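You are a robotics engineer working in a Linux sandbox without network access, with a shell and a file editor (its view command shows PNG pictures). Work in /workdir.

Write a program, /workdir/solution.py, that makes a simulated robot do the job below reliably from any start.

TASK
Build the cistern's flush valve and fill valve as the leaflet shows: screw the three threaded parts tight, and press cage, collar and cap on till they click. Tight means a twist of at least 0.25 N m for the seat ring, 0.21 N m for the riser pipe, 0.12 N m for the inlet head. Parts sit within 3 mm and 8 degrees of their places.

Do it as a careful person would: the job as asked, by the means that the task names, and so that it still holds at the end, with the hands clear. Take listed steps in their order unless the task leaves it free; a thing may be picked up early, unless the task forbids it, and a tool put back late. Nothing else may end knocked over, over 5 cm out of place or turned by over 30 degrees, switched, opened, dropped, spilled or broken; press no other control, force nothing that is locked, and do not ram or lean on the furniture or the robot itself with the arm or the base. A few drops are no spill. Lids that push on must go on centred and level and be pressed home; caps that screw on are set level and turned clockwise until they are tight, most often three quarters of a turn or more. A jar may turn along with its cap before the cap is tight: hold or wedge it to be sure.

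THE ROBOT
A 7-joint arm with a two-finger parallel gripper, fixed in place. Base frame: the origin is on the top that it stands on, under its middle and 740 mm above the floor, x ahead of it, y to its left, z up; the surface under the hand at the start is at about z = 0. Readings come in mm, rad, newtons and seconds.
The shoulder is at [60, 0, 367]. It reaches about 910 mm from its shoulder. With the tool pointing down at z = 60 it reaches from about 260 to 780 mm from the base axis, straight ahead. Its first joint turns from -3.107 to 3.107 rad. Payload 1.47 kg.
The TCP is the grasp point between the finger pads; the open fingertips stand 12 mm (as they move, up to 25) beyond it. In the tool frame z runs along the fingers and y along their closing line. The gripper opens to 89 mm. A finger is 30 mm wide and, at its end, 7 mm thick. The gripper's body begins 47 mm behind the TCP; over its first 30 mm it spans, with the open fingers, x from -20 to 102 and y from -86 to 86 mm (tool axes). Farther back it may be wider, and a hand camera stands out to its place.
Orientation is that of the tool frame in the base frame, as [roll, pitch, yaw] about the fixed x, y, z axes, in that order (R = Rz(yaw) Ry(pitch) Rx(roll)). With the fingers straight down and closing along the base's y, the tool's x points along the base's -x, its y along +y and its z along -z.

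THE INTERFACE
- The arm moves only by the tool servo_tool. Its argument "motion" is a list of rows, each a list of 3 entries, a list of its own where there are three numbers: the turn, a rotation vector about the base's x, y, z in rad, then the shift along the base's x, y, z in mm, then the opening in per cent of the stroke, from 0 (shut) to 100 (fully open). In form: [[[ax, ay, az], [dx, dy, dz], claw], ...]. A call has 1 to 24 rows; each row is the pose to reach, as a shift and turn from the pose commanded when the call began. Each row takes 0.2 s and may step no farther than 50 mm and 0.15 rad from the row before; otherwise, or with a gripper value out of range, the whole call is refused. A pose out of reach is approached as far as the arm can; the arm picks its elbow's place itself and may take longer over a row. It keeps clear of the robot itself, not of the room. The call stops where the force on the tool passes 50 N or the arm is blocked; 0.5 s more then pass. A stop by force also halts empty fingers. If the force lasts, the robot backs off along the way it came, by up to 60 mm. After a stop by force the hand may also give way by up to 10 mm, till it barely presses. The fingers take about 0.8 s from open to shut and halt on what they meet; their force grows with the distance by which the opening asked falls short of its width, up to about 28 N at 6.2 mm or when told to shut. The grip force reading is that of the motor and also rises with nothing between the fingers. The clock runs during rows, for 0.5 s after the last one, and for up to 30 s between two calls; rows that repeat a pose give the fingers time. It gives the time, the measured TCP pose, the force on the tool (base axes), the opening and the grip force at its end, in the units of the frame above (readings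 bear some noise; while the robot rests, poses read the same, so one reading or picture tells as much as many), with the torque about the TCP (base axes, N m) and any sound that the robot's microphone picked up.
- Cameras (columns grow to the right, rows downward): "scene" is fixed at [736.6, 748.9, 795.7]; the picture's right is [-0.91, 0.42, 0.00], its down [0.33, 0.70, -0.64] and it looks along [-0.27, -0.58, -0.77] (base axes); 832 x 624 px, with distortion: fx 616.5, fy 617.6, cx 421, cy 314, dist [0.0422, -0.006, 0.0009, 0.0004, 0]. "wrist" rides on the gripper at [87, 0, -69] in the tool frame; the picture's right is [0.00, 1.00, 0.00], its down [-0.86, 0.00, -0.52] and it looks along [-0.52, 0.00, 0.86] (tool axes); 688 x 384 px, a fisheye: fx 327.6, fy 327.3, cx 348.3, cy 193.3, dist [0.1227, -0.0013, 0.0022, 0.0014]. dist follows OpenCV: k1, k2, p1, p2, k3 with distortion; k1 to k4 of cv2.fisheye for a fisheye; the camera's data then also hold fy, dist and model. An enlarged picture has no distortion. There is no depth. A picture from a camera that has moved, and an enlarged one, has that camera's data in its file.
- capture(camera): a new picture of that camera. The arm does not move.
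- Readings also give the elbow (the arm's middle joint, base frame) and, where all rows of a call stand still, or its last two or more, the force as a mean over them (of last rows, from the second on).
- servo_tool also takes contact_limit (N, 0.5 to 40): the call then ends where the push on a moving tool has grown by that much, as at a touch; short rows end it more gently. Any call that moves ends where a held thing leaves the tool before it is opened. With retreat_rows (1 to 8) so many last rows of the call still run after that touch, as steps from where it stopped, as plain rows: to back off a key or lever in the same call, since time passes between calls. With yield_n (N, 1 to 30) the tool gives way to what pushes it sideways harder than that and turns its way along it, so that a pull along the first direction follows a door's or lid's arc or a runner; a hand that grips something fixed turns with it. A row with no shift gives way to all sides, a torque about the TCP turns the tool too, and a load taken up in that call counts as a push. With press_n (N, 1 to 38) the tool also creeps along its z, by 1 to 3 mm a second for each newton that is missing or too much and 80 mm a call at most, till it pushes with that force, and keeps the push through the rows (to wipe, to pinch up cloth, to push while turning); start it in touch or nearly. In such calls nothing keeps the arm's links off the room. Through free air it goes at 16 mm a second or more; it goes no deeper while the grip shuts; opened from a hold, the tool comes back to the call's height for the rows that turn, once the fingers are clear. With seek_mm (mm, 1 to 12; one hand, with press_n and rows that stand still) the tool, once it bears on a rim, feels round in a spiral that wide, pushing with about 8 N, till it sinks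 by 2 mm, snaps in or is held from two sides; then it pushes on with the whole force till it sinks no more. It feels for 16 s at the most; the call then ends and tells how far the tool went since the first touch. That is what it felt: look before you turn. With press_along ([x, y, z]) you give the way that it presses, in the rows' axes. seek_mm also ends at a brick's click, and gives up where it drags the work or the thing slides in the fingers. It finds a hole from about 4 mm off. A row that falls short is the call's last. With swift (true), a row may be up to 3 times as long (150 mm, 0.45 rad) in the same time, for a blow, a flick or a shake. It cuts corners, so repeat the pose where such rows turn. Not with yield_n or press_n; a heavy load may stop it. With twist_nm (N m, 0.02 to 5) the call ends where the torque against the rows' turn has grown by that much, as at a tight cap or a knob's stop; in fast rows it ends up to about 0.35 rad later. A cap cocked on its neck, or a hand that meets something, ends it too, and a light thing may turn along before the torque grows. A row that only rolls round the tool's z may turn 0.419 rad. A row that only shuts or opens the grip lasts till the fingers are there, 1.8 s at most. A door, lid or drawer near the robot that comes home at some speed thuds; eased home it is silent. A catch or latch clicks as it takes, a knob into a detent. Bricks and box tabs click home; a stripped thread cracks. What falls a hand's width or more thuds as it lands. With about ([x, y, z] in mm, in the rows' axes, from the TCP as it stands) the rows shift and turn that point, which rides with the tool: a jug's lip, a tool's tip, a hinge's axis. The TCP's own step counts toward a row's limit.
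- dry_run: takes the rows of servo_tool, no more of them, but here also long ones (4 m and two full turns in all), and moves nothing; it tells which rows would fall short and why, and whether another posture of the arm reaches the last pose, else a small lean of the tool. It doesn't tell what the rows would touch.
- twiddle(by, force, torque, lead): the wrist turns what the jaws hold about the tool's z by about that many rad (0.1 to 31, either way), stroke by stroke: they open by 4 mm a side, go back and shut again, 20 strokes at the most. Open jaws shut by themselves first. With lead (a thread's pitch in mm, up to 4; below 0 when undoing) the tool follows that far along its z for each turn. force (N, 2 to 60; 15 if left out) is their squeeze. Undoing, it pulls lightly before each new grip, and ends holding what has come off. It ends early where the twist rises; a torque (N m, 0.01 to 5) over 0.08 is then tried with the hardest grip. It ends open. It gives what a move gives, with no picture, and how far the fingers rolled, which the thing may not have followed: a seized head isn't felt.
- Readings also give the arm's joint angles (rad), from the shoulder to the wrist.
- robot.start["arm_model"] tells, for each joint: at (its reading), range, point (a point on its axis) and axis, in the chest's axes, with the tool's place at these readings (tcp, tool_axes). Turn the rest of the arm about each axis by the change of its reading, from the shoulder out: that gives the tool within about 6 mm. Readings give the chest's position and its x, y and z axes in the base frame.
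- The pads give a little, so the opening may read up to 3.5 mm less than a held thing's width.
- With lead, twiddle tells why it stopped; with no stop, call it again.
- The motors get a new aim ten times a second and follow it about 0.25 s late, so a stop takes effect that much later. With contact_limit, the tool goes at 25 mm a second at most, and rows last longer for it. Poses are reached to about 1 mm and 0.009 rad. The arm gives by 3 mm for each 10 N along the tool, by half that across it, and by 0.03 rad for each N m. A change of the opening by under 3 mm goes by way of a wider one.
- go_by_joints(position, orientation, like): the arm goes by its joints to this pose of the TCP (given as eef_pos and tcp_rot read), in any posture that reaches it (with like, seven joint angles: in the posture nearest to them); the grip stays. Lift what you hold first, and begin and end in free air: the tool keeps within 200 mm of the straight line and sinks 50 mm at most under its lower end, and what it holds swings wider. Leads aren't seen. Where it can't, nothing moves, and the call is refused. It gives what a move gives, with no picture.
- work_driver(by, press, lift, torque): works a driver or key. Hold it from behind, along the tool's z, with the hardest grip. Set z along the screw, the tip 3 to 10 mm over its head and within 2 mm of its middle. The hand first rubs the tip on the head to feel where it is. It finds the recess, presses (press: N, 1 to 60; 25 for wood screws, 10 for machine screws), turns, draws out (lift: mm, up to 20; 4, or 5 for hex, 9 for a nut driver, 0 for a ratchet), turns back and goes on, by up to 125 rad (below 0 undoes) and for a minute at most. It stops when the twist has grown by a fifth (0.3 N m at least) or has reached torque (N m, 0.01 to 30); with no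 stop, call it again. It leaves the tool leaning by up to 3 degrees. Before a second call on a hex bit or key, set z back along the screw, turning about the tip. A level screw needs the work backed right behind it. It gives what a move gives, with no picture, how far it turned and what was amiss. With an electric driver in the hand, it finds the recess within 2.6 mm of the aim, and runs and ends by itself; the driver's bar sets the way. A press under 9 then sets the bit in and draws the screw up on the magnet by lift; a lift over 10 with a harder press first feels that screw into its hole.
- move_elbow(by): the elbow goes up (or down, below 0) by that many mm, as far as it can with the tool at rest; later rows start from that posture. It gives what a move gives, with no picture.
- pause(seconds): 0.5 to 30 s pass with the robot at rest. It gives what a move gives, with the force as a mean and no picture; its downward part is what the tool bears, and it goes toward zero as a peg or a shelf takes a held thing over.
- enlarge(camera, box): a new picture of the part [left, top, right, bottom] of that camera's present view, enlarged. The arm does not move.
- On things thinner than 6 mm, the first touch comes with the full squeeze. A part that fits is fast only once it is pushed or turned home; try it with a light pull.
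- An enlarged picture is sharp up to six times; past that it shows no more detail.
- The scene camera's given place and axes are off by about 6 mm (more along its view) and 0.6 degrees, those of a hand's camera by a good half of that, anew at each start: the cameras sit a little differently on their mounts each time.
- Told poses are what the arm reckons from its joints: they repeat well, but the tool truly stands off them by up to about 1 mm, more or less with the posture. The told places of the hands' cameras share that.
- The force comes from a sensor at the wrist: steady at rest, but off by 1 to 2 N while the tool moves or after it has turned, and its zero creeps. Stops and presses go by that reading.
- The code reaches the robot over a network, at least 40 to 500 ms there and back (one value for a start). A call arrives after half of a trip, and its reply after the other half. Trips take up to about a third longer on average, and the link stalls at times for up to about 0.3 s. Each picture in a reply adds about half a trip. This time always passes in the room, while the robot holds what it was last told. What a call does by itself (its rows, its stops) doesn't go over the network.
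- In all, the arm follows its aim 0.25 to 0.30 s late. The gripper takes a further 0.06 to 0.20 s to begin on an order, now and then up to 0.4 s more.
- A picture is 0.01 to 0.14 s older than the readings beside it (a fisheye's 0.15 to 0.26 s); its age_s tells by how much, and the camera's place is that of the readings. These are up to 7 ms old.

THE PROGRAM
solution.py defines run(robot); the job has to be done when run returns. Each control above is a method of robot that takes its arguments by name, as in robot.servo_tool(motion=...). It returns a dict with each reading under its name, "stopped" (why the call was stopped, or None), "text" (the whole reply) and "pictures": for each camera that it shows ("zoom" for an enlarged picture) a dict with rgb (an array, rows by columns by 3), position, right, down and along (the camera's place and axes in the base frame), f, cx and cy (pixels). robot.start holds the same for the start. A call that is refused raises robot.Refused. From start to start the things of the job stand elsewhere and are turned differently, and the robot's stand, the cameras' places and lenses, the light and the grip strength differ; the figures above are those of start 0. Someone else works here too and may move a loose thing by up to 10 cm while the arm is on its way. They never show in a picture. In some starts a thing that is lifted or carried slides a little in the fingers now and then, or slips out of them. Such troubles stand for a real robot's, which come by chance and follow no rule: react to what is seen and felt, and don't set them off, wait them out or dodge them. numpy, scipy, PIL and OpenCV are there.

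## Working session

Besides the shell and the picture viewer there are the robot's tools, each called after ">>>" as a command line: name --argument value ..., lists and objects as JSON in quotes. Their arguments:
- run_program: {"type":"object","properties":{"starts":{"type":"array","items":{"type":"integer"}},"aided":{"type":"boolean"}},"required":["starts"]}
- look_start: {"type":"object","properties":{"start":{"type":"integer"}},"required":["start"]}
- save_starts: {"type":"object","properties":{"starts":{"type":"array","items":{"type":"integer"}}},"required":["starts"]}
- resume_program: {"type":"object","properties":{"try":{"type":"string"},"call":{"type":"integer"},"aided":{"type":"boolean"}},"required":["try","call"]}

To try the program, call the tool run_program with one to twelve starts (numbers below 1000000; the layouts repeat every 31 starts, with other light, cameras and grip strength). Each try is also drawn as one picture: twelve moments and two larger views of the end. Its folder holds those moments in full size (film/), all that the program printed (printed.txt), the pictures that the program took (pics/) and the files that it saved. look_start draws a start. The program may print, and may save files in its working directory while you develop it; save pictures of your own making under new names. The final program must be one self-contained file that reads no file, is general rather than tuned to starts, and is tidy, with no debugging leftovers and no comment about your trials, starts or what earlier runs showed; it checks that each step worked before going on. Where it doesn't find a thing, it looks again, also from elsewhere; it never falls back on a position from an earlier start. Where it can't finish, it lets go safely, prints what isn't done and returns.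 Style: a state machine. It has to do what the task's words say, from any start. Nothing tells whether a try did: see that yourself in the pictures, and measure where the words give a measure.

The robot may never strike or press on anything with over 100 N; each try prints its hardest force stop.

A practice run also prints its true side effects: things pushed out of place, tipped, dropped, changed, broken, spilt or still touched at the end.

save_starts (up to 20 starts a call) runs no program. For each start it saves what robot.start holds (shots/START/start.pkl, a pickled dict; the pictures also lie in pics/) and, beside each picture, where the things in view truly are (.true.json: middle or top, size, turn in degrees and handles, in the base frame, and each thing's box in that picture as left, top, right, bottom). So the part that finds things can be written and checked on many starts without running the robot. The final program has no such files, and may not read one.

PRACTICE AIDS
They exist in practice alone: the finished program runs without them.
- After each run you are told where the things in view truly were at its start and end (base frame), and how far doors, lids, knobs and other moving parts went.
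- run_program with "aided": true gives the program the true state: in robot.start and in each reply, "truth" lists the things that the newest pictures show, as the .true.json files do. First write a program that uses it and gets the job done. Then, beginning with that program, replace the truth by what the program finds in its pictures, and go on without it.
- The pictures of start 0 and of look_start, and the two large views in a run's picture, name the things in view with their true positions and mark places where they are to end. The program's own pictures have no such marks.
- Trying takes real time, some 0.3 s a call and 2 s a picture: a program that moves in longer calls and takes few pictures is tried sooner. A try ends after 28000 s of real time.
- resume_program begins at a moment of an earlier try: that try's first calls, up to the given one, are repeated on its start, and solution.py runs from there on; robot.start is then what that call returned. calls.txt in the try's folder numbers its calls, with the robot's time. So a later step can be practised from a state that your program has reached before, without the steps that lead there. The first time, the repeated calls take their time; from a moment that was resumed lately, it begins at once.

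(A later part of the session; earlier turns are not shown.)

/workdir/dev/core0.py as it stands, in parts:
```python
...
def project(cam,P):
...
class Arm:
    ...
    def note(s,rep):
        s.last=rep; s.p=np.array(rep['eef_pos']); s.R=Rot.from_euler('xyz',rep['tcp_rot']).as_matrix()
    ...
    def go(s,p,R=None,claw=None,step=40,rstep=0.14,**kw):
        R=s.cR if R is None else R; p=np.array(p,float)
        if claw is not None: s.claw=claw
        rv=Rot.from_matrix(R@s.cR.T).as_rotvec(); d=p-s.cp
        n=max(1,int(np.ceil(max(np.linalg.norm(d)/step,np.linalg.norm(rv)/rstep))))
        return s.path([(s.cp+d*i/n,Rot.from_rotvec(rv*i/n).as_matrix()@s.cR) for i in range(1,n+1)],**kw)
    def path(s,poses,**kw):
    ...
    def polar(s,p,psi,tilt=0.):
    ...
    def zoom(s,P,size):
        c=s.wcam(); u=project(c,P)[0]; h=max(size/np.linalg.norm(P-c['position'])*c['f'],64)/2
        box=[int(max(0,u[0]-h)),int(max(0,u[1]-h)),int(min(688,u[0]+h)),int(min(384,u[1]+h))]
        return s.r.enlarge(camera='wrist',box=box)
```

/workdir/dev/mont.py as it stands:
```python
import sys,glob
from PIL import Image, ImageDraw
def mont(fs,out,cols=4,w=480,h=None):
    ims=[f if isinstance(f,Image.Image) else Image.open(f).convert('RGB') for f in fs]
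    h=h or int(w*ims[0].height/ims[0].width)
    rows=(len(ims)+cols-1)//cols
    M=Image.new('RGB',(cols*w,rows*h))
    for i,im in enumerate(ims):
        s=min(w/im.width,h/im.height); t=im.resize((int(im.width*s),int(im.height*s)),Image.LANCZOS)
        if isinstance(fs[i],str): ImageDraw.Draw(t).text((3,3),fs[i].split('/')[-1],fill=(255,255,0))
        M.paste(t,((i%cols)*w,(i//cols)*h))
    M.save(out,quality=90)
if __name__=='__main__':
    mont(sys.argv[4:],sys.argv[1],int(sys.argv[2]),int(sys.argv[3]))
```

```bash
cd /workdir && cat > dev/e2.py <<'EOF'
def run(robot):
    A=Arm(robot)
    T={t['name']:t for t in robot.start['truth']}
    L=T['leaflet']; lc=np.array(L['centre']); ly=np.radians(L['yaw']); lx=np.array([np.cos(ly),np.sin(ly),0]); ln=np.array([-np.sin(ly),np.cos(ly),0])
    sc=robot.start['pictures']['scene']
    def bp(u,v,z):
        d=sc['along']+sc['right']*(u-sc['cx'])/sc['f']+sc['down']*(v-sc['cy'])/sc['fy']
        return sc['position']+d*(z-sc['position'][2])/d[2]
    T['flush stub']=dict(centre=bp(429,317,42),size=[60]); T['fill stub']=dict(centre=bp(474,288,42),size=[45])
    T['base']=dict(centre=bp(452,312,20),size=[230])
    log=[]
    order=sorted([n for n in T if n!='leaflet'],key=lambda n:np.arctan2(T[n]['centre'][1],T[n]['centre'][0]-60))
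    for k,(rel,back,z) in enumerate([(-2.3,120,190),(-0.8,260,175),(0.8,40,190),(2.4,250,175)]):
        for n in (order if k%2==0 else order[::-1]):
            t=T[n]; c=np.array(t['centre']); az=np.arctan2(c[1],c[0]-60); psi=az+rel
            p=c+(back-87)*np.array([np.cos(psi),np.sin(psi),0]); p[2]=z
            if n=='base': p[2]+=80
            if n in('riser pipe','overflow tube') and back<200: p[2]+=40
            r=np.hypot(p[0]-60,p[1])
            if r<230 or r>720: continue
            if any(abs((q-lc)@lx)<310 and (q-lc)@ln>-100 for q in (p,p+40*np.array([np.cos(psi),np.sin(psi),0]))): continue
            A.polar(p,psi); A.note(robot.pause(seconds=0.5))
            try:
                zz=A.zoom(c,max(t['size'])*1.4); log.append((n,zz['pictures']['zoom'],A.p,A.R))
                if n=='base': log.append(('wide',robot.capture(camera='wrist')['pictures']['wrist'],A.p,A.R))
            except Exception as e: print(n,e)
    for psi,claw in((2.2,100),(2.2,40),(0.65,100),(0.65,40),(0.65,0)):
        A.claw=claw
        A.polar([560,80,400],psi,0.0 if psi>1 else 0.72); A.note(robot.pause(seconds=1))
        u=project(sc,A.p-A.R[:,2]*90)[0]
        try:
            log.append(('hand',robot.enlarge(camera='scene',box=[int(max(0,u[0]-170)),int(max(0,u[1]-150)),int(u[0]+170),int(u[1]+150)])['pictures']['zoom'],A.p,A.R))
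        except Exception as e: print(e,u)
        log.append(('fingers',robot.capture(camera='wrist')['pictures']['wrist'],A.p,A.R)); print(A.last['opening'])
    pickle.dump((log,T),open('views.pkl','wb'))
    print([l[0] for l in log])
EOF
cat dev/core0.py dev/e2.py > solution.py
```

```text
(no output)
```

>>> run_program --starts '[30]' --aided true

```text
start 30: the program ran to its end; ended at 266 s after 200 calls; force stops 0; side effects: none; picture: runs/006_start30/film.png
truly, at the start (base frame, mm): outlet gasket middle [558.0, -406.0, 4.0], turned 97.0 degrees; flush seal middle [505.0, -109.0, 4.0], turned -149.0 degrees; overflow tube middle [188.0, -142.0, 75.0], turned -8.0 degrees; flush float middle [679.0, -306.0, 13.0], turned -130.0 degrees; inlet washer middle [381.0, -131.0, 4.0], turned -106.0 degrees; fill float middle [118.0, -205.0, 22.0], turned -91.0 degrees; inlet filter middle [292.0, -436.0, 15.0], turned -34.0 degrees; diaphragm middle [-177.0, -441.0, 8.0], turned -121.0 degrees; seat ring middle [286.0, -160.0, 14.0], turned 150.0 degrees; guide cage middle [605.0, -75.0, 47.0], turned 26.0 degrees; overflow collar middle [471.0, -233.0, 14.0], turned -104.0 degrees; riser pipe middle [-24.0, -343.0, 81.0], turned -165.0 degrees; inlet head middle [207.0, -389.0, 19.0], turned 159.0 degrees; head cap middle [48.0, -472.0, 11.0], turned 173.0 degrees; leaflet middle [322.0, -620.0, 133.0], turned 176.0 degrees; peg block middle [-24.0, -343.0, 20.0], turned -165.0 degrees
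truly, at the end (base frame, mm): outlet gasket middle [558.0, -406.0, 4.0], turned 97.0 degrees; flush seal middle [505.0, -109.0, 4.0], turned -149.0 degrees; overflow tube middle [188.0, -142.0, 75.0], turned -8.0 degrees; flush float middle [679.0, -306.0, 13.0], turned -130.0 degrees; inlet washer middle [381.0, -131.0, 4.0], turned -106.0 degrees; fill float middle [118.0, -205.0, 22.0], turned -91.0 degrees; inlet filter middle [292.0, -436.0, 15.0], turned -34.0 degrees; seat ring middle [286.0, -160.0, 14.0], turned 150.0 degrees; guide cage middle [605.0, -75.0, 47.0], turned 26.0 degrees; overflow collar middle [471.0, -233.0, 14.0], turned -104.0 degrees; inlet head middle [207.0, -389.0, 19.0], turned 159.0 degrees; head cap middle [48.0, -472.0, 11.0], turned 173.0 degrees
88.8
35.9
88.3
35.1
0.0
['diaphragm', 'riser pipe', 'peg block', 'head cap', 'inlet head', 'inlet filter', 'fill stub', 'base', 'wide', 'flush stub', 'outlet gasket', 'seat ring', 'overflow collar', 'flush float', 'inlet washer', 'flush seal', 'guide cage', 'guide cage', 'flush seal', 'inlet washer', 'overflow collar', 'seat ring', 'flush stub', 'overflow tube', 'fill float', 'head cap', 'peg block', 'riser pipe', 'diaphragm', 'diaphragm', 'riser pipe', 'peg block', 'head cap', 'inlet head', 'inlet filter', 'fill stub', 'base', 'wide', 'flush stub', 'outlet gasket', 'seat ring', 'overflow collar', 'flush float', 'inlet washer', 'flush seal', 'guide cage', 'guide cage', 'flush seal', 'inlet washer', 'flush float', 'overflow collar', 'outlet gasket', 'flush stub', 'base', 'wide', 'fill stub', 'inlet filter', 'inlet head', 'head cap', 'peg block', 'riser pipe', 'diaphragm', 'hand', 'fingers', 'hand', 'fingers', 'hand', 'fingers', 'hand', 'fingers', 'hand', 'fingers']
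```

```bash
cd /workdir && ls runs/006_start30; df -h . | tail -1; du -sh runs; python3 -c "
import pickle,sys
sys.path.insert(0,'dev')
from mont import mont
from PIL import Image
log,T=pickle.load(open('runs/006_start30/views.pkl','rb'))
ims=[Image.fromarray(l[1]['rgb']) for l in log if l[0]=='hand']+[Image.fromarray(l[1]['rgb']) for l in log if l[0]=='fingers'][-3:]+[Image.fromarray(l[1]['rgb']) for l in log if l[0] in('base','flush stub','fill stub','wide')][-4:]
mont(ims,'v/m.jpg',4,420,370)
"
```

```text
calls.txt
film
film.png
pics
printed.txt
solution.py
views.pkl
/dev/vda        252G  1.6G   80G   2% /
175M	runs
```

View /workdir/v/m.jpg

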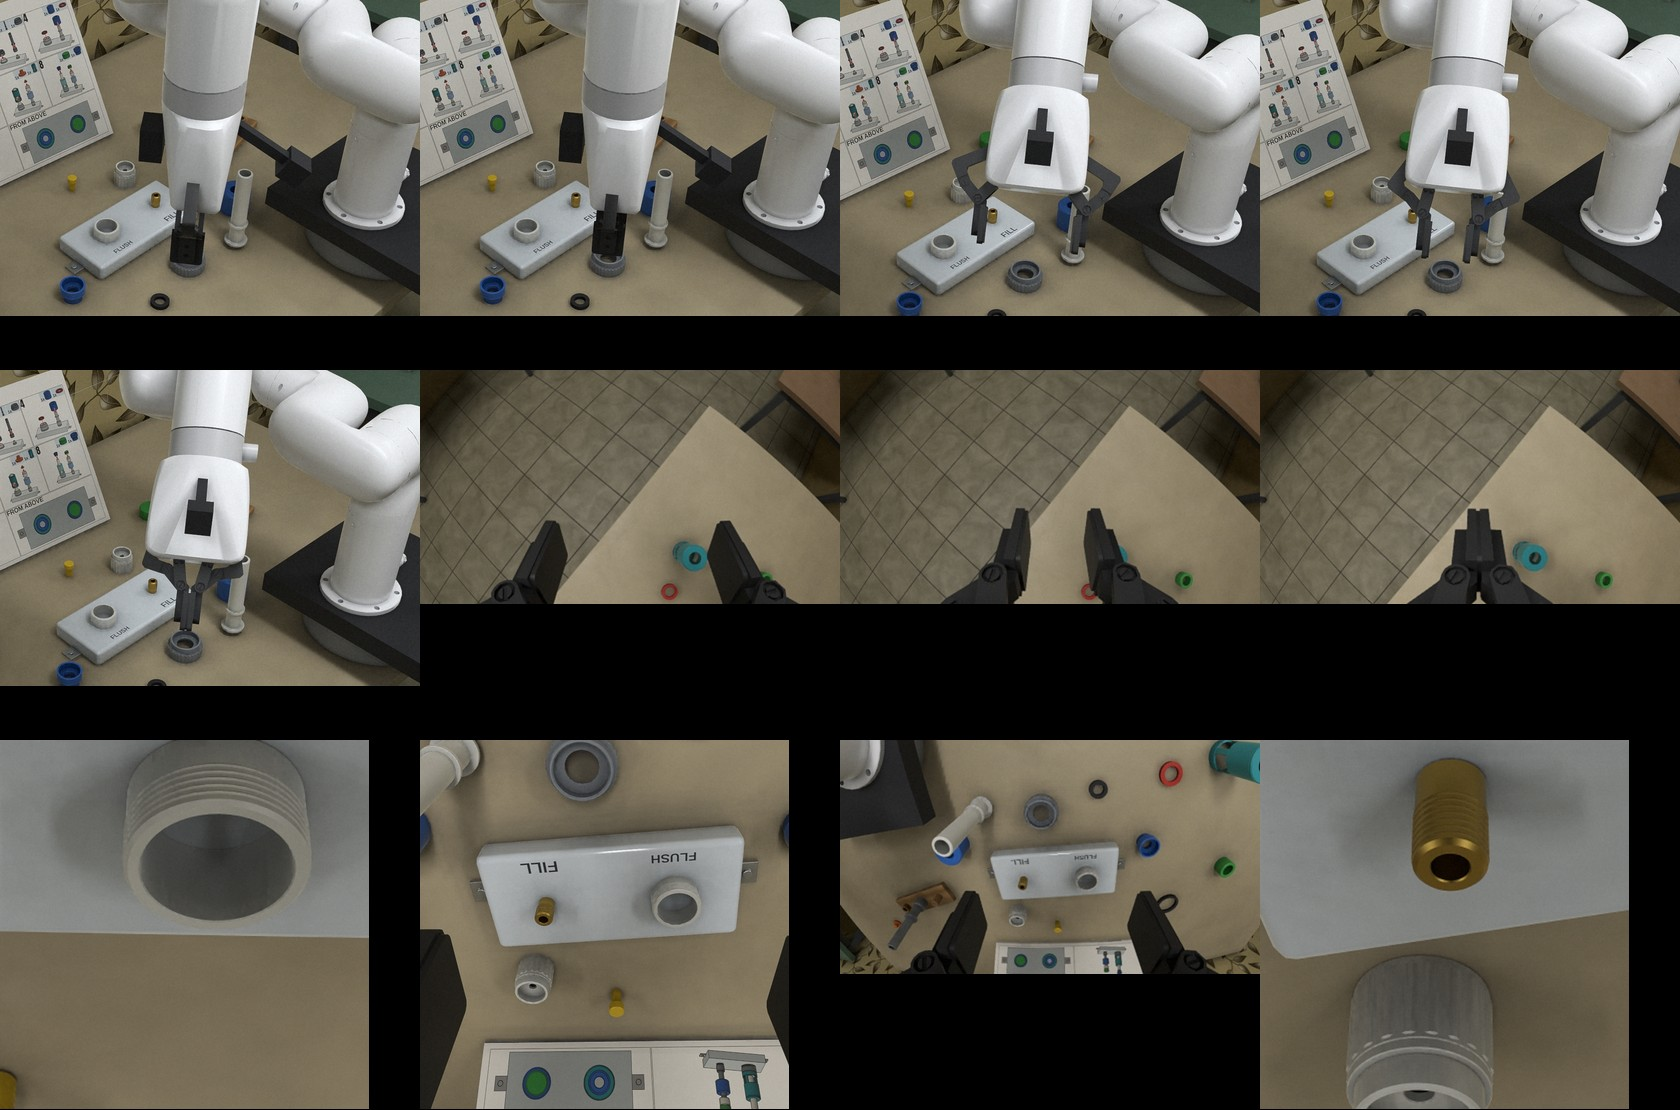

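```bash
cd /workdir && cat > dev/meas.py <<'EOF'
import numpy as np, cv2, pickle, sys
from scipy.spatial.transform import Rotation as Rot
from scipy.optimize import least_squares
class View:
    def __init__(s,pic,fix=np.zeros(6)):
        s.pic=pic; s.rgb=pic['rgb']; s.C0=np.array(pic['position'],float); s.R0=np.array([pic['right'],pic['down'],pic['along']],float)
        s.f=pic['f']; s.setfix(fix)
        L=cv2.GaussianBlur(np.log(s.rgb.astype(np.float32)+20),(0,0),1.0)
        s.gx=cv2.Sobel(L,cv2.CV_32F,1,0)/8; s.gy=cv2.Sobel(L,cv2.CV_32F,0,1)/8
    def setfix(s,fix):
        s.C=s.C0+fix[:3]@s.R0; s.R=Rot.from_rotvec(fix[3:]).as_matrix()@s.R0
    def proj(s,P):
        q=(P-s.C)@s.R.T; return q[...,:2]/q[...,2:]*s.f+[s.pic['cx'],s.pic['cy']]
    def grad(s,uv,n):
        sh=uv.shape[:-1]; m=uv.reshape(-1,sh[-1],2).astype(np.float32); n=np.broadcast_to(n,uv.shape).reshape(m.shape)
        gx=cv2.remap(s.gx,m,None,cv2.INTER_LINEAR); gy=cv2.remap(s.gy,m,None,cv2.INTER_LINEAR)
        a=np.linalg.norm(gx*n[...,:1]+gy*n[...,1:],axis=-1); b=np.linalg.norm(gx*n[...,1:]-gy*n[...,:1],axis=-1)
        return np.maximum(a-2*b,0).reshape(sh)
def raster(prof):
    p=np.array(prof,float); m=np.zeros((int(p[:,1].max()*10)+12,int(p[:,0].max()*10)+12),np.uint8)
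    q=p.copy(); q[q[:,0]==0,0]=-1
    cv2.fillPoly(m,[np.round(q*10+[0,5]).astype(np.int32)],1); return cv2.erode(m,np.ones((5,5),np.uint8))
def visible(m,P,C):
    d=C-P; d/=np.linalg.norm(d,axis=1)[:,None]; t=np.cumsum(np.linspace(.3,1.5,130))
    Q=P[:,None]+d[:,None]*t[:,None]
    i=np.clip((Q[...,2]*10+5.5).astype(int),0,m.shape[0]-1); j=np.clip((np.hypot(Q[...,0],Q[...,1])*10+.5).astype(int),0,m.shape[1]-1)
    return ~m[i,j].any(1)
TH=np.linspace(0,2*np.pi,72,endpoint=False)
def circ(prof,C):
    p=np.array(prof,float); idx=np.repeat(np.arange(len(p)),len(TH)); th=np.tile(TH,len(p))
    P=np.stack([p[idx,0]*np.cos(th),p[idx,0]*np.sin(th),p[idx,1]],1)
    ok=visible(raster(prof),P,C)&(p[idx,0]>0)
    return P[ok],np.stack([-np.sin(th),np.cos(th),0*th],1)[ok],idx[ok],th[ok]
def uvn(v,P,T):
    u=v.proj(P); t=v.proj(P+.01*T)-u; t/=np.linalg.norm(t,axis=-1,keepdims=True); return u,np.stack([t[...,1],-t[...,0]],-1)
def search(v,prof,o,rad,step):
    P,T,_,_=circ(prof,v.C-o); u,n=uvn(v,P+o,T)
    g=np.arange(-rad,rad+1,step); S=np.stack(np.meshgrid(g,g),-1).reshape(-1,2)
    sc=np.minimum(v.grad(u[None]+S[:,None],n[None]),.05).mean(1); d=S[sc.argmax()]
    J=np.stack([v.proj(o+e)-v.proj(o) for e in v.R[:2]],1)
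    return o+np.linalg.solve(J,d)@v.R[:2]
def match(v,u,n,w):
    s=np.arange(-w,w+.01,.5); g=v.grad(u[:,None]+s[:,None]*n[:,None],n[:,None])
    pk=np.zeros_like(g); pk[:,1:-1]=g[:,1:-1]*((g[:,1:-1]>g[:,:-2])&(g[:,1:-1]>=g[:,2:])&(g[:,1:-1]>.012))
    k=(np.sqrt(pk)*np.exp(-(s/w*1.5)**2)).argmax(1); ok=k>0; k=np.clip(k,2,len(s)-3); i=np.arange(len(k))
    a,b,c=g[i,k-2],g[i,k],g[i,k+2]
    return s[k]+np.clip((a-c)/(2*(a-2*b+c)-1e-9),-.5,.5),ok,b
def rzmap(v,o,R,H,prof=None):
    r=np.arange(2,R+3,.1); z=np.arange(-2,H+3,.1); th=np.linspace(0,2*np.pi,48,endpoint=False)
    out=[]
    for zz in z:
        P=np.stack([r[:,None]*np.cos(th),r[:,None]*np.sin(th),np.full((len(r),len(th)),zz)],-1)+o
        u,n=uvn(v,P,np.stack([-np.sin(th),np.cos(th),0*th],-1))
        out.append(np.sqrt(np.minimum(v.grad(u,n),.08)).mean(1))
    return r,z,np.array(out)
EOF
cat > dev/m1.py <<'EOF'
from meas import *
log,T=pickle.load(open('../runs/006_start30/views.pkl','rb'))
PR={'outlet gasket':[(21,0),(28,0),(28,8),(22,8),(21,7)],'flush seal':[(12,0),(20,0),(20,7),(12.6,7),(12,6)],
'inlet washer':[(8.3,0),(14.5,0),(14.5,8),(9.2,8),(8.3,7)],'head cap':[(0,0),(20,0),(20,19.5),(18,21),(0,21)],
'flush float':[(13,0),(20,0),(20,24.5),(19,26),(14.2,26),(13,24.5)],'overflow collar':[(12,0),(16,0),(16,14),(19.5,14),(19.5,28),(16,28),(16,17),(10,17)]}
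obs=[]
for n,pic,p,R in log:
    if n in PR:
        v=View(pic); o=np.array(T[n]['centre']); o[2]=0
        o2=search(v,PR[n],o,80,2); o2=search(v,PR[n],o2,3,.5)
        h=np.array([0,0,T[n]['size'][2]])
        obs.append((n,v,v.proj(o2+h),o+h))
names=list(PR)
def res(x):
    r=[]
    for n,v,u,o in obs:
        v.setfix(x[:6]*[1,1,1,.01,.01,.01]); k=6+2*names.index(n)
        r+=list((v.proj(o+[x[k],x[k+1],0])-u)/v.f*np.linalg.norm(o-v.C))
    return np.r_[r,x[6:]*.2,x[:3]*.05,x[3:6]*.3]
s=least_squares(res,np.zeros(6+2*len(names)),loss='soft_l1',f_scale=.3)
print(s.x.round(2)); print(s.fun[:2*len(obs)].round(2).reshape(-1,2).T)
np.save('fix30.npy',s.x[:6]*[1,1,1,.01,.01,.01])
EOF
cd dev && time python3 m1.py
```

```text
[-4.99  0.18  0.42  0.09 -0.45 -0.07  1.97 -0.12  0.48  0.21  0.52 -0.45
  1.28 -1.18  0.32  0.52  1.13 -0.53]
[[-0.31  0.36 -0.17  0.2  -0.18  0.12 -0.    0.23  0.14  0.19 -0.04  0.09
  -0.27  0.25 -0.14  0.11 -0.03 -0.26 -0.17 -0.15  0.11 -0.08]
 [ 1.09 -0.03 -0.04 -0.08  0.09  0.59  0.37 -0.25 -0.69  0.26  0.07  0.12
  -0.42 -0.24 -0.54  0.29  0.39 -0.43 -0.04 -0.34  0.22 -0.03]]
real	0m7.841s
user	0m6.621s
sys	0m1.942s
```

```bash
cd /workdir/dev && cat > m2.py <<'EOF'
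from meas import *
from PIL import Image, ImageDraw
log,T=pickle.load(open('../runs/006_start30/views.pkl','rb'))
fix=np.load('fix30.npy')
def topcentre(v,o,R):
    # rectify the plane z=o[2]; find the centre of concentric edges
    best=None
    th=np.linspace(0,2*np.pi,36,endpoint=False); e=np.stack([np.cos(th),np.sin(th),0*th],-1); t=np.stack([-np.sin(th),np.cos(th),0*th],-1)
    r=np.arange(3,R+1,.15)
    for rad,st in((2.4,.3),(.3,.075)):
        best=(-1,None)
        for dx in np.arange(-rad,rad+.01,st):
            for dy in np.arange(-rad,rad+.01,st):
                q=o+[dx,dy,0]; u,n=uvn(v,q+r[:,None,None]*e,t); g=np.sqrt(np.minimum(v.grad(u,n),.08)).mean(1).max()
                if g>best[0]: best=(g,q)
        o=best[1]
    return o
maps={}
for name in T:
    if 'foot_top_z' not in T[name] or name in('leaflet','peg block'): continue
    R,H=T[name]['size'][0]/2,T[name]['size'][2]; acc=[]
    for n,pic,p,_ in log:
        if n!=name: continue
        v=View(pic,fix); o=np.array(T[n]['centre'])+[.7,0,0]; o[2]=T[n]['foot_top_z'][1]
        o2=topcentre(v,o,R); print(n,(o2-o).round(2),end='; ')
        r,z,m=rzmap(v,o2-[0,0,H],R,H); acc.append(m)
    maps[name]=(r,z,acc); print()
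pickle.dump(maps,open('maps.pkl','wb'))
EOF
time python3 m2.py
cat > m3.py <<'EOF'
from meas import *
from scipy.ndimage import maximum_filter, gaussian_filter
maps=pickle.load(open('maps.pkl','rb'))
for n,(r,z,acc) in maps.items():
    m=gaussian_filter(np.mean(acc,0),1); m=m-gaussian_filter(m,8); pk=(m==maximum_filter(m,9))&(m>.018)
    I,J=np.nonzero(pk); o=np.argsort(-m[I,J])[:16]; o=o[np.argsort(-z[I[o]])]
    print(n,' '.join(f'({r[J[k]]:.1f},{z[I[k]]:.1f}|{m[I[k],J[k]]*1000:.0f})' for k in o))
EOF
python3 m3.py
```

```text
outlet gasket [1.2  0.07 0.  ]; outlet gasket [ 0.68 -0.15  0.  ]; outlet gasket [0.45 0.3  0.  ]; 
flush seal [-0.53  0.    0.  ]; flush seal [-0.53  0.6   0.  ]; flush seal [-0.75  0.52  0.  ]; flush seal [-0.23  0.3   0.  ]; 
overflow tube [ 2.1  -2.62  0.  ]; 
flush float [-0.9   0.07  0.  ]; flush float [-0.08  0.6   0.  ]; flush float [-0.98  1.8   0.  ]; 
inlet washer [-0.45 -0.38  0.  ]; inlet washer [ 0.15 -0.22  0.  ]; inlet washer [-0.38 -0.6   0.  ]; inlet washer [ 0.15 -0.6   0.  ]; 
fill float [-0.75 -1.8   0.  ]; 
inlet filter [-0.3   0.07  0.  ]; inlet filter [0.9  0.23 0.  ]; inlet filter [0.38 0.07 0.  ]; 
diaphragm [0.   0.23 0.  ]; diaphragm [-0.3  -0.82  0.  ]; diaphragm [ 0.97 -1.65  0.  ]; diaphragm [0.08 0.23 0.  ]; 
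seat ring [-0.38 -0.67  0.  ]; seat ring [ 0.38 -0.97  0.  ]; seat ring [1.35 0.67 0.  ]; 
guide cage [ 0.45 -0.98  0.  ]; guide cage [0.82 0.3  0.  ]; guide cage [-0.3   1.05  0.  ]; guide cage [-0.9  0.3  0. ]; 
overflow collar [ 0.3  -0.45  0.  ]; overflow collar [0.6 0.  0. ]; overflow collar [ 0.3  -0.22  0.  ]; overflow collar [ 0.15 -0.3   0.  ]; 
riser pipe [-1.43  0.68  0.  ]; riser pipe [-2.7 -2.7  0. ]; riser pipe [1.5 0.6 0. ]; riser pipe [1.8  2.47 0.  ]; 
inlet head [-0.53  0.38  0.  ]; inlet head [1.43 0.23 0.  ]; inlet head [0.22 0.45 0.  ]; 
head cap [-0.45 -0.07  0.  ]; head cap [ 1.05 -0.68  0.  ]; head cap [ 0.82 -0.75  0.  ]; head cap [1.2  0.07 0.  ]; 
outlet gasket (20.9,10.6|19) (19.8,9.4|26) (22.5,8.5|96) (28.4,8.0|142) (21.5,7.2|97) (20.6,6.2|19) (18.8,4.1|26) (21.2,3.3|32) (28.6,3.1|21) (23.7,2.7|20) (21.3,1.7|63) (28.6,0.9|57) (21.6,0.5|61) (21.9,-0.1|61) (25.0,-1.9|19)
flush seal (12.0,8.5|21) (13.5,7.5|106) (20.5,7.2|145) (12.5,6.4|132) (13.5,5.3|25) (20.7,4.9|25) (20.8,3.9|27) (10.0,3.5|20) (20.9,3.1|26) (16.3,2.5|23) (11.4,2.4|23) (12.4,1.3|42) (20.7,0.7|46) (20.4,0.0|45) (13.6,-0.4|29) (12.9,-1.0|37)
overflow tube (14.2,51.3|40) (14.3,50.4|32) (13.8,49.8|34) (2.3,41.6|25) (5.1,38.0|28) (20.5,17.0|30) (17.0,14.7|30) (15.6,13.2|29) (14.3,11.4|29) (11.1,8.1|25) (9.3,6.6|29) (8.6,5.7|25) (7.8,4.9|28) (11.2,4.8|23) (4.0,2.0|25) (3.3,0.8|33)
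flush float (19.3,27.3|107) (14.3,27.2|133) (20.4,26.2|147) (13.0,26.0|154) (19.6,25.2|29) (14.3,24.9|22) (20.3,22.4|31) (17.1,22.4|22) (7.3,13.2|22) (12.3,7.0|23) (12.3,6.3|23) (12.7,4.0|31) (12.9,3.3|30) (13.0,2.5|31) (20.3,1.6|39) (20.1,1.0|38)
inlet washer (6.7,10.9|22) (12.1,10.9|25) (7.0,8.9|22) (9.5,8.3|129) (14.9,8.0|139) (8.4,7.2|135) (9.5,6.3|28) (15.3,5.4|31) (15.3,4.4|30) (11.4,4.3|24) (5.4,3.9|27) (15.3,3.0|27) (10.3,3.0|22) (7.2,2.5|26) (8.4,1.2|55) (15.1,0.8|67)
fill float (22.3,46.9|44) (8.2,46.2|42) (8.9,45.7|45) (12.2,45.6|172) (23.8,45.6|137) (9.7,45.1|54) (10.6,44.1|168) (26.0,43.7|149) (18.5,40.8|43) (16.7,39.3|41) (4.7,39.2|47) (3.5,38.2|51) (6.7,30.6|44) (2.5,23.1|53) (26.2,4.4|52) (25.6,3.7|58)
inlet filter (7.5,30.1|104) (8.5,29.0|153) (8.6,24.4|41) (8.6,23.6|40) (8.4,21.4|65) (2.0,15.3|19) (5.7,8.4|22) (5.8,2.7|38) (5.1,1.0|36)
diaphragm (3.6,18.2|25) (12.8,17.7|30) (5.0,17.0|81) (6.0,15.9|110) (13.1,15.6|37) (4.2,13.9|22) (13.4,13.7|27) (2.9,12.8|27) (15.1,7.1|24) (13.6,5.5|94) (5.8,5.4|45) (14.3,4.5|23) (15.4,3.6|25) (14.7,3.2|21) (13.4,1.6|32) (13.2,0.8|36)
seat ring (12.8,29.0|44) (22.2,29.0|47) (23.7,28.9|53) (20.6,28.7|48) (21.3,27.8|43) (23.7,27.8|29) (22.4,27.8|33) (24.3,27.6|38) (21.4,26.9|33) (12.7,26.6|41) (23.1,26.6|50) (12.8,25.6|38) (12.7,20.0|35) (27.9,18.7|35) (13.6,18.4|68) (13.0,16.1|52)
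guide cage (9.1,95.9|24) (9.8,95.3|23) (26.4,93.4|90) (13.4,93.0|123) (27.8,91.9|95) (10.8,91.3|26) (13.4,90.0|53) (28.0,88.2|42) (2.7,77.1|26) (2.3,74.0|31) (5.6,72.0|27) (3.5,70.5|23) (27.9,43.5|27) (27.8,42.5|29) (28.1,13.8|32) (28.0,0.0|23)
overflow collar (19.9,28.0|155) (17.1,28.0|148) (20.1,25.6|39) (17.2,25.2|35) (12.7,23.7|26) (15.4,23.5|24) (8.9,20.3|24) (16.5,19.3|24) (5.1,17.1|24) (16.9,16.4|42) (9.4,16.1|96) (20.0,15.4|54) (9.1,14.1|38) (9.1,13.3|45) (9.3,11.0|64) (15.4,-0.7|35)
riser pipe (6.9,135.7|27) (9.7,134.0|45) (6.1,133.9|48) (8.8,133.4|26) (10.0,133.0|32) (7.2,132.7|26) (9.9,132.4|32) (10.2,131.1|40) (10.5,129.3|29) (9.9,129.0|30) (10.2,123.9|27) (10.1,123.2|41) (6.4,111.7|28) (14.8,58.1|34) (9.8,58.1|31) (14.8,54.5|31)
inlet head (16.3,38.0|61) (15.1,37.9|51) (3.9,37.3|53) (16.9,37.1|89) (14.3,37.0|82) (18.3,36.2|32) (3.7,35.0|59) (18.9,33.2|33) (19.0,28.6|60) (4.0,28.5|100) (3.4,27.0|53) (4.3,25.6|35) (15.8,25.4|31) (19.5,24.3|31) (2.0,23.9|39) (18.7,1.0|37)
head cap (18.3,23.0|83) (20.3,21.0|113) (18.4,21.0|48) (20.6,19.0|81) (18.9,17.2|20) (20.3,2.3|40) (2.5,1.5|19) (20.1,-0.9|20)
real	1m5.057s
user	1m4.831s
sys	0m0.372s
```

```bash
cd /workdir/dev && cat > e3.py <<'EOF'
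def tip(w): return 12+np.sqrt(55**2-(35.465-(88.9-w)/2)**2)-42.04
def run(robot):
    A=Arm(robot)
    T={t['name']:t for t in robot.start['truth']}
    sc=robot.start['pictures']['scene']; log=[]
    G={'flush seal':(40,3,0),'inlet washer':(29,2,0),'overflow collar':(39,18,0),'seat ring':(55,5,0),'guide cage':(56,75,0),'inlet filter':(17,21,0),'inlet head':(37,12,0),'head cap':(40,8,0),'riser pipe':(20,120,0),'overflow tube':(24,125,0)}
    for n,(w,zt,rel) in G.items():
        c=np.array(T[n]['centre']); az=np.arctan2(c[1],c[0]-60); H=T[n]['size'][2]
        A.claw=min(100,(w+22)/.888)
        A.polar([c[0],c[1],330],az+rel)
        A.go([c[0],c[1],zt+tip(w)+40]); A.go([c[0],c[1],zt+tip(w)],step=10)
        p0=A.p.copy(); R0=A.R.copy()
        r=A.go(A.cp,claw=0); print(n,A.cp,A.p,r['opening'],r['grasp_force'],r['ft_force'])
        loc=R0.T@(c-p0)
        A.go(A.cp+[0,0,40],step=15); A.go([c[0],c[1],340])
        A.polar([520,200,480],0.45); A.note(robot.pause(seconds=.5))
        log.append((n+' hand',A.zoom(A.p+A.R@loc,max(T[n]['size'])*1.3)['pictures']['zoom'],A.p,A.R,loc))
        for tilt in (0.75,1.6):
            A.polar([600,240,520],0.45,tilt); r=robot.pause(seconds=.5); A.note(r); P=A.p+A.R@loc
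            u=project(sc,P)[0]; h=max(T[n]['size'])*.8/np.linalg.norm(P-sc['position'])*sc['f']
            try: log.append((n,robot.enlarge(camera='scene',box=[int(max(0,u[0]-h)),int(max(0,u[1]-h)),int(u[0]+h),int(u[1]+h)])['pictures']['zoom'],A.p,A.R,loc))
            except Exception as e: print(e,u)
        A.polar([520,200,480],0.45)
        A.polar([c[0],c[1],340],az+rel); A.go([c[0],c[1],zt+tip(w)+40]); r=A.go([c[0],c[1],zt+tip(w)-2],step=10,contact_limit=4)
        print(r['text'].split('\n')[:4]); A.go(A.cp,claw=min(100,(w+22)/.888)); A.go([c[0],c[1],330])
    pickle.dump((log,T),open('views.pkl','wb'))
EOF
python3 - <<'EOF'
import pickle,sys
sys.path.insert(0,'.')
from core0 import *
s=pickle.load(open('../shots/30/start.pkl','rb')); sc=s['pictures']['scene']
for P in ([600,240,520],[600,150,400],[620,120,380],[640,100,360]): 
    d=sc['position']-P; print(P,project(sc,np.array(P,float)),np.arctan2(d[1],d[0]),np.arctan2(d[2],np.hypot(*d[:2])))
EOF
```

```text
[600, 240, 520] [[657.69081809 321.59658022]] 0.46759098916360864 0.6771518824999325
[600, 150, 400] [[561.06767749 368.98143617]] 0.5966678979216217 0.753035863939149
[620, 120, 380] [[524.03837681 377.19494176]] 0.6543407059777571 0.7687424093262087
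[640, 100, 360] [[495.56597607 390.02632544]] 0.6994077750991564 0.7874564120023778
```

```bash
cd /workdir && cat dev/core0.py dev/e3.py > solution.py
```

```text
(no output)
```

>>> run_program --starts '[30]' --aided true

```text
start 30: the program ran to its end; ended at 432 s after 212 calls; force stops 0; side effects: none; picture: runs/007_start30/film.png
truly, at the start (base frame, mm): outlet gasket middle [558.0, -406.0, 4.0], turned 97.0 degrees; flush seal middle [505.0, -109.0, 4.0], turned -149.0 degrees; overflow tube middle [188.0, -142.0, 75.0], turned -8.0 degrees; flush float middle [679.0, -306.0, 13.0], turned -130.0 degrees; inlet washer middle [381.0, -131.0, 4.0], turned -106.0 degrees; fill float middle [118.0, -205.0, 22.0], turned -91.0 degrees; inlet filter middle [292.0, -436.0, 15.0], turned -34.0 degrees; diaphragm middle [-177.0, -441.0, 8.0], turned -121.0 degrees; seat ring middle [286.0, -160.0, 14.0], turned 150.0 degrees; guide cage middle [605.0, -75.0, 47.0], turned 26.0 degrees; overflow collar middle [471.0, -233.0, 14.0], turned -104.0 degrees; riser pipe middle [-24.0, -343.0, 81.0], turned -165.0 degrees; inlet head middle [207.0, -389.0, 19.0], turned 159.0 degrees; head cap middle [48.0, -472.0, 11.0], turned 173.0 degrees; leaflet middle [322.0, -620.0, 133.0], turned 176.0 degrees; peg block middle [-24.0, -343.0, 20.0], turned -165.0 degrees
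truly, at the end (base frame, mm): outlet gasket middle [558.0, -406.0, 4.0], turned 97.0 degrees; flush seal middle [505.0, -110.0, 4.0], turned -149.0 degrees; overflow tube middle [189.0, -142.0, 75.0], turned -9.0 degrees; flush float middle [679.0, -306.0, 13.0], turned -130.0 degrees; inlet washer middle [380.0, -131.0, 4.0], turned -107.0 degrees; fill float middle [118.0, -205.0, 22.0], turned -91.0 degrees; inlet filter middle [292.0, -437.0, 15.0], turned -35.0 degrees; diaphragm middle [-177.0, -441.0, 8.0], turned -121.0 degrees; seat ring middle [286.0, -161.0, 14.0], turned 149.0 degrees; guide cage middle [606.0, -76.0, 47.0], turned 26.0 degrees; overflow collar middle [471.0, -235.0, 14.0], turned -104.0 degrees; riser pipe middle [-25.0, -342.0, 81.0], turned -165.0 degrees; inlet head middle [206.0, -390.0, 19.0], turned 160.0 degrees; head cap middle [47.0, -473.0, 11.0], turned 173.0 degrees; peg block middle [-24.0, -342.0, 20.0], turned -165.0 degrees
opped in row 5: the force on the tool changed by as much as was asked; the commanded pose now lies on the row's line, as far along as the tool got
['clock: 165.3', 'eef_pos: [286.0, -159.9, 26.5]', 'tcp_rot: [-3.138, 0.005, -0.612]', 'ft_force: [0.0, 0.2, 0.5]']
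guide cage [605.         -75.          96.56842736] [604.6 -75.   96.9] 55.9 22.8 [0.0, 0.0, 0.0]
STOP stopped in row 5: the force on the tool changed by as much as was asked; the commanded pose now lies on the row's line, as far along as the tool got
['clock: 205.2', 'eef_pos: [605.1, -75.0, 97.0]', 'tcp_rot: [3.14, 0.0, -0.138]', 'ft_force: [0.1, 0.0, 0.5]']
inlet filter [ 292.         -436.           45.95786155] [ 291.6 -436.3   46.3] 16.7 23.1 [0.2, 0.0, 0.0]
STOP stopped in row 5: the force on the tool changed by as much as was asked; the commanded pose now lies on the row's line, as far along as the tool got
['clock: 250.2', 'eef_pos: [291.7, -436.7, 46.4]', 'tcp_rot: [-3.14, 0.0, -1.082]', 'ft_force: [-0.1, 0.1, 0.5]']
inlet head [ 207.         -389.           36.13070034] [ 206.9 -387.5   36.1] 38.1 22.7 [0.0, 0.1, -0.2]
STOP stopped in row 5: the force on the tool changed by as much as was asked; the commanded pose now lies on the row's line, as far along as the tool got
['clock: 294.8', 'eef_pos: [206.6, -388.8, 36.0]', 'tcp_rot: [-3.142, -0.002, -1.21]', 'ft_force: [-0.1, 0.2, 0.4]']
head cap [  48.        -472.          31.8457103] [  48.4 -471.4   31.8] 40.8 22.6 [-0.1, 0.1, 0.2]
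STOP stopped in row 5: the force on the tool changed by as much as was asked; the commanded pose now lies on the row's line, as far along as the tool got
['clock: 340.8', 'eef_pos: [48.7, -472.3, 31.7]', 'tcp_rot: [-3.139, 0.002, -1.595]', 'ft_force: [0.1, 0.1, 0.6]']
riser pipe [ -24.         -343.          144.95063352] [ -24.3 -342.4  144.7] 20.0 23.0 [0.0, -0.1, 0.4]
STOP stopped in row 5: the force on the tool changed by as much as was asked; the commanded pose now lies on the row's line, as far along as the tool got
['clock: 387.1', 'eef_pos: [-24.8, -342.3, 144.9]', 'tcp_rot: [3.138, 0.002, -1.812]', 'ft_force: [0.3, 0.3, 0.8]']
overflow tube [ 188.         -142.          149.87729941] [ 188.1 -141.5  149.8] 24.8 22.8 [-0.1, 0.2, -0.2]
STOP stopped in row 5: the force on the tool changed by as much as was asked; the commanded pose now lies on the row's line, as far along as the tool got
['clock: 429.0', 'eef_pos: [189.2, -142.1, 150.1]', 'tcp_rot: [3.14, -0.005, -0.836]', 'ft_force: [-0.1, 0.0, 0.5]']
```

```bash
cd /workdir; grep -v "STOP\|clock" runs/007_start30/printed.txt; python3 -c "
import pickle,sys
sys.path.insert(0,'dev')
from mont import mont
from PIL import Image
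log,T=pickle.load(open('runs/007_start30/views.pkl','rb'))
mont([Image.fromarray(l[1]['rgb']) for l in log],'v/m.jpg',6,320,320)
"
```

```text
flush seal [ 505.        -109.          26.8457103] [ 504.5 -109.2   26.5] 41.3 22.5 [0.0, 0.5, 0.2]
inlet washer [ 381.         -131.           26.68279941] [ 381.9 -131.    27.1] 29.7 23.1 [0.0, -0.3, -0.1]
overflow collar [ 471.         -233.           41.94550523] [ 470.9 -233.6   41.5] 40.0 22.7 [0.1, 0.0, 0.6]
seat ring [ 286.         -160.           26.74990997] [ 285.3 -159.9   26.8] 55.6 22.4 [0.1, 0.2, 0.1]
guide cage [605.         -75.          96.56842736] [604.6 -75.   96.9] 55.9 22.8 [0.0, 0.0, 0.0]
inlet filter [ 292.         -436.           45.95786155] [ 291.6 -436.3   46.3] 16.7 23.1 [0.2, 0.0, 0.0]
inlet head [ 207.         -389.           36.13070034] [ 206.9 -387.5   36.1] 38.1 22.7 [0.0, 0.1, -0.2]
head cap [  48.        -472.          31.8457103] [  48.4 -471.4   31.8] 40.8 22.6 [-0.1, 0.1, 0.2]
riser pipe [ -24.         -343.          144.95063352] [ -24.3 -342.4  144.7] 20.0 23.0 [0.0, -0.1, 0.4]
overflow tube [ 188.         -142.          149.87729941] [ 188.1 -141.5  149.8] 24.8 22.8 [-0.1, 0.2, -0.2]
```

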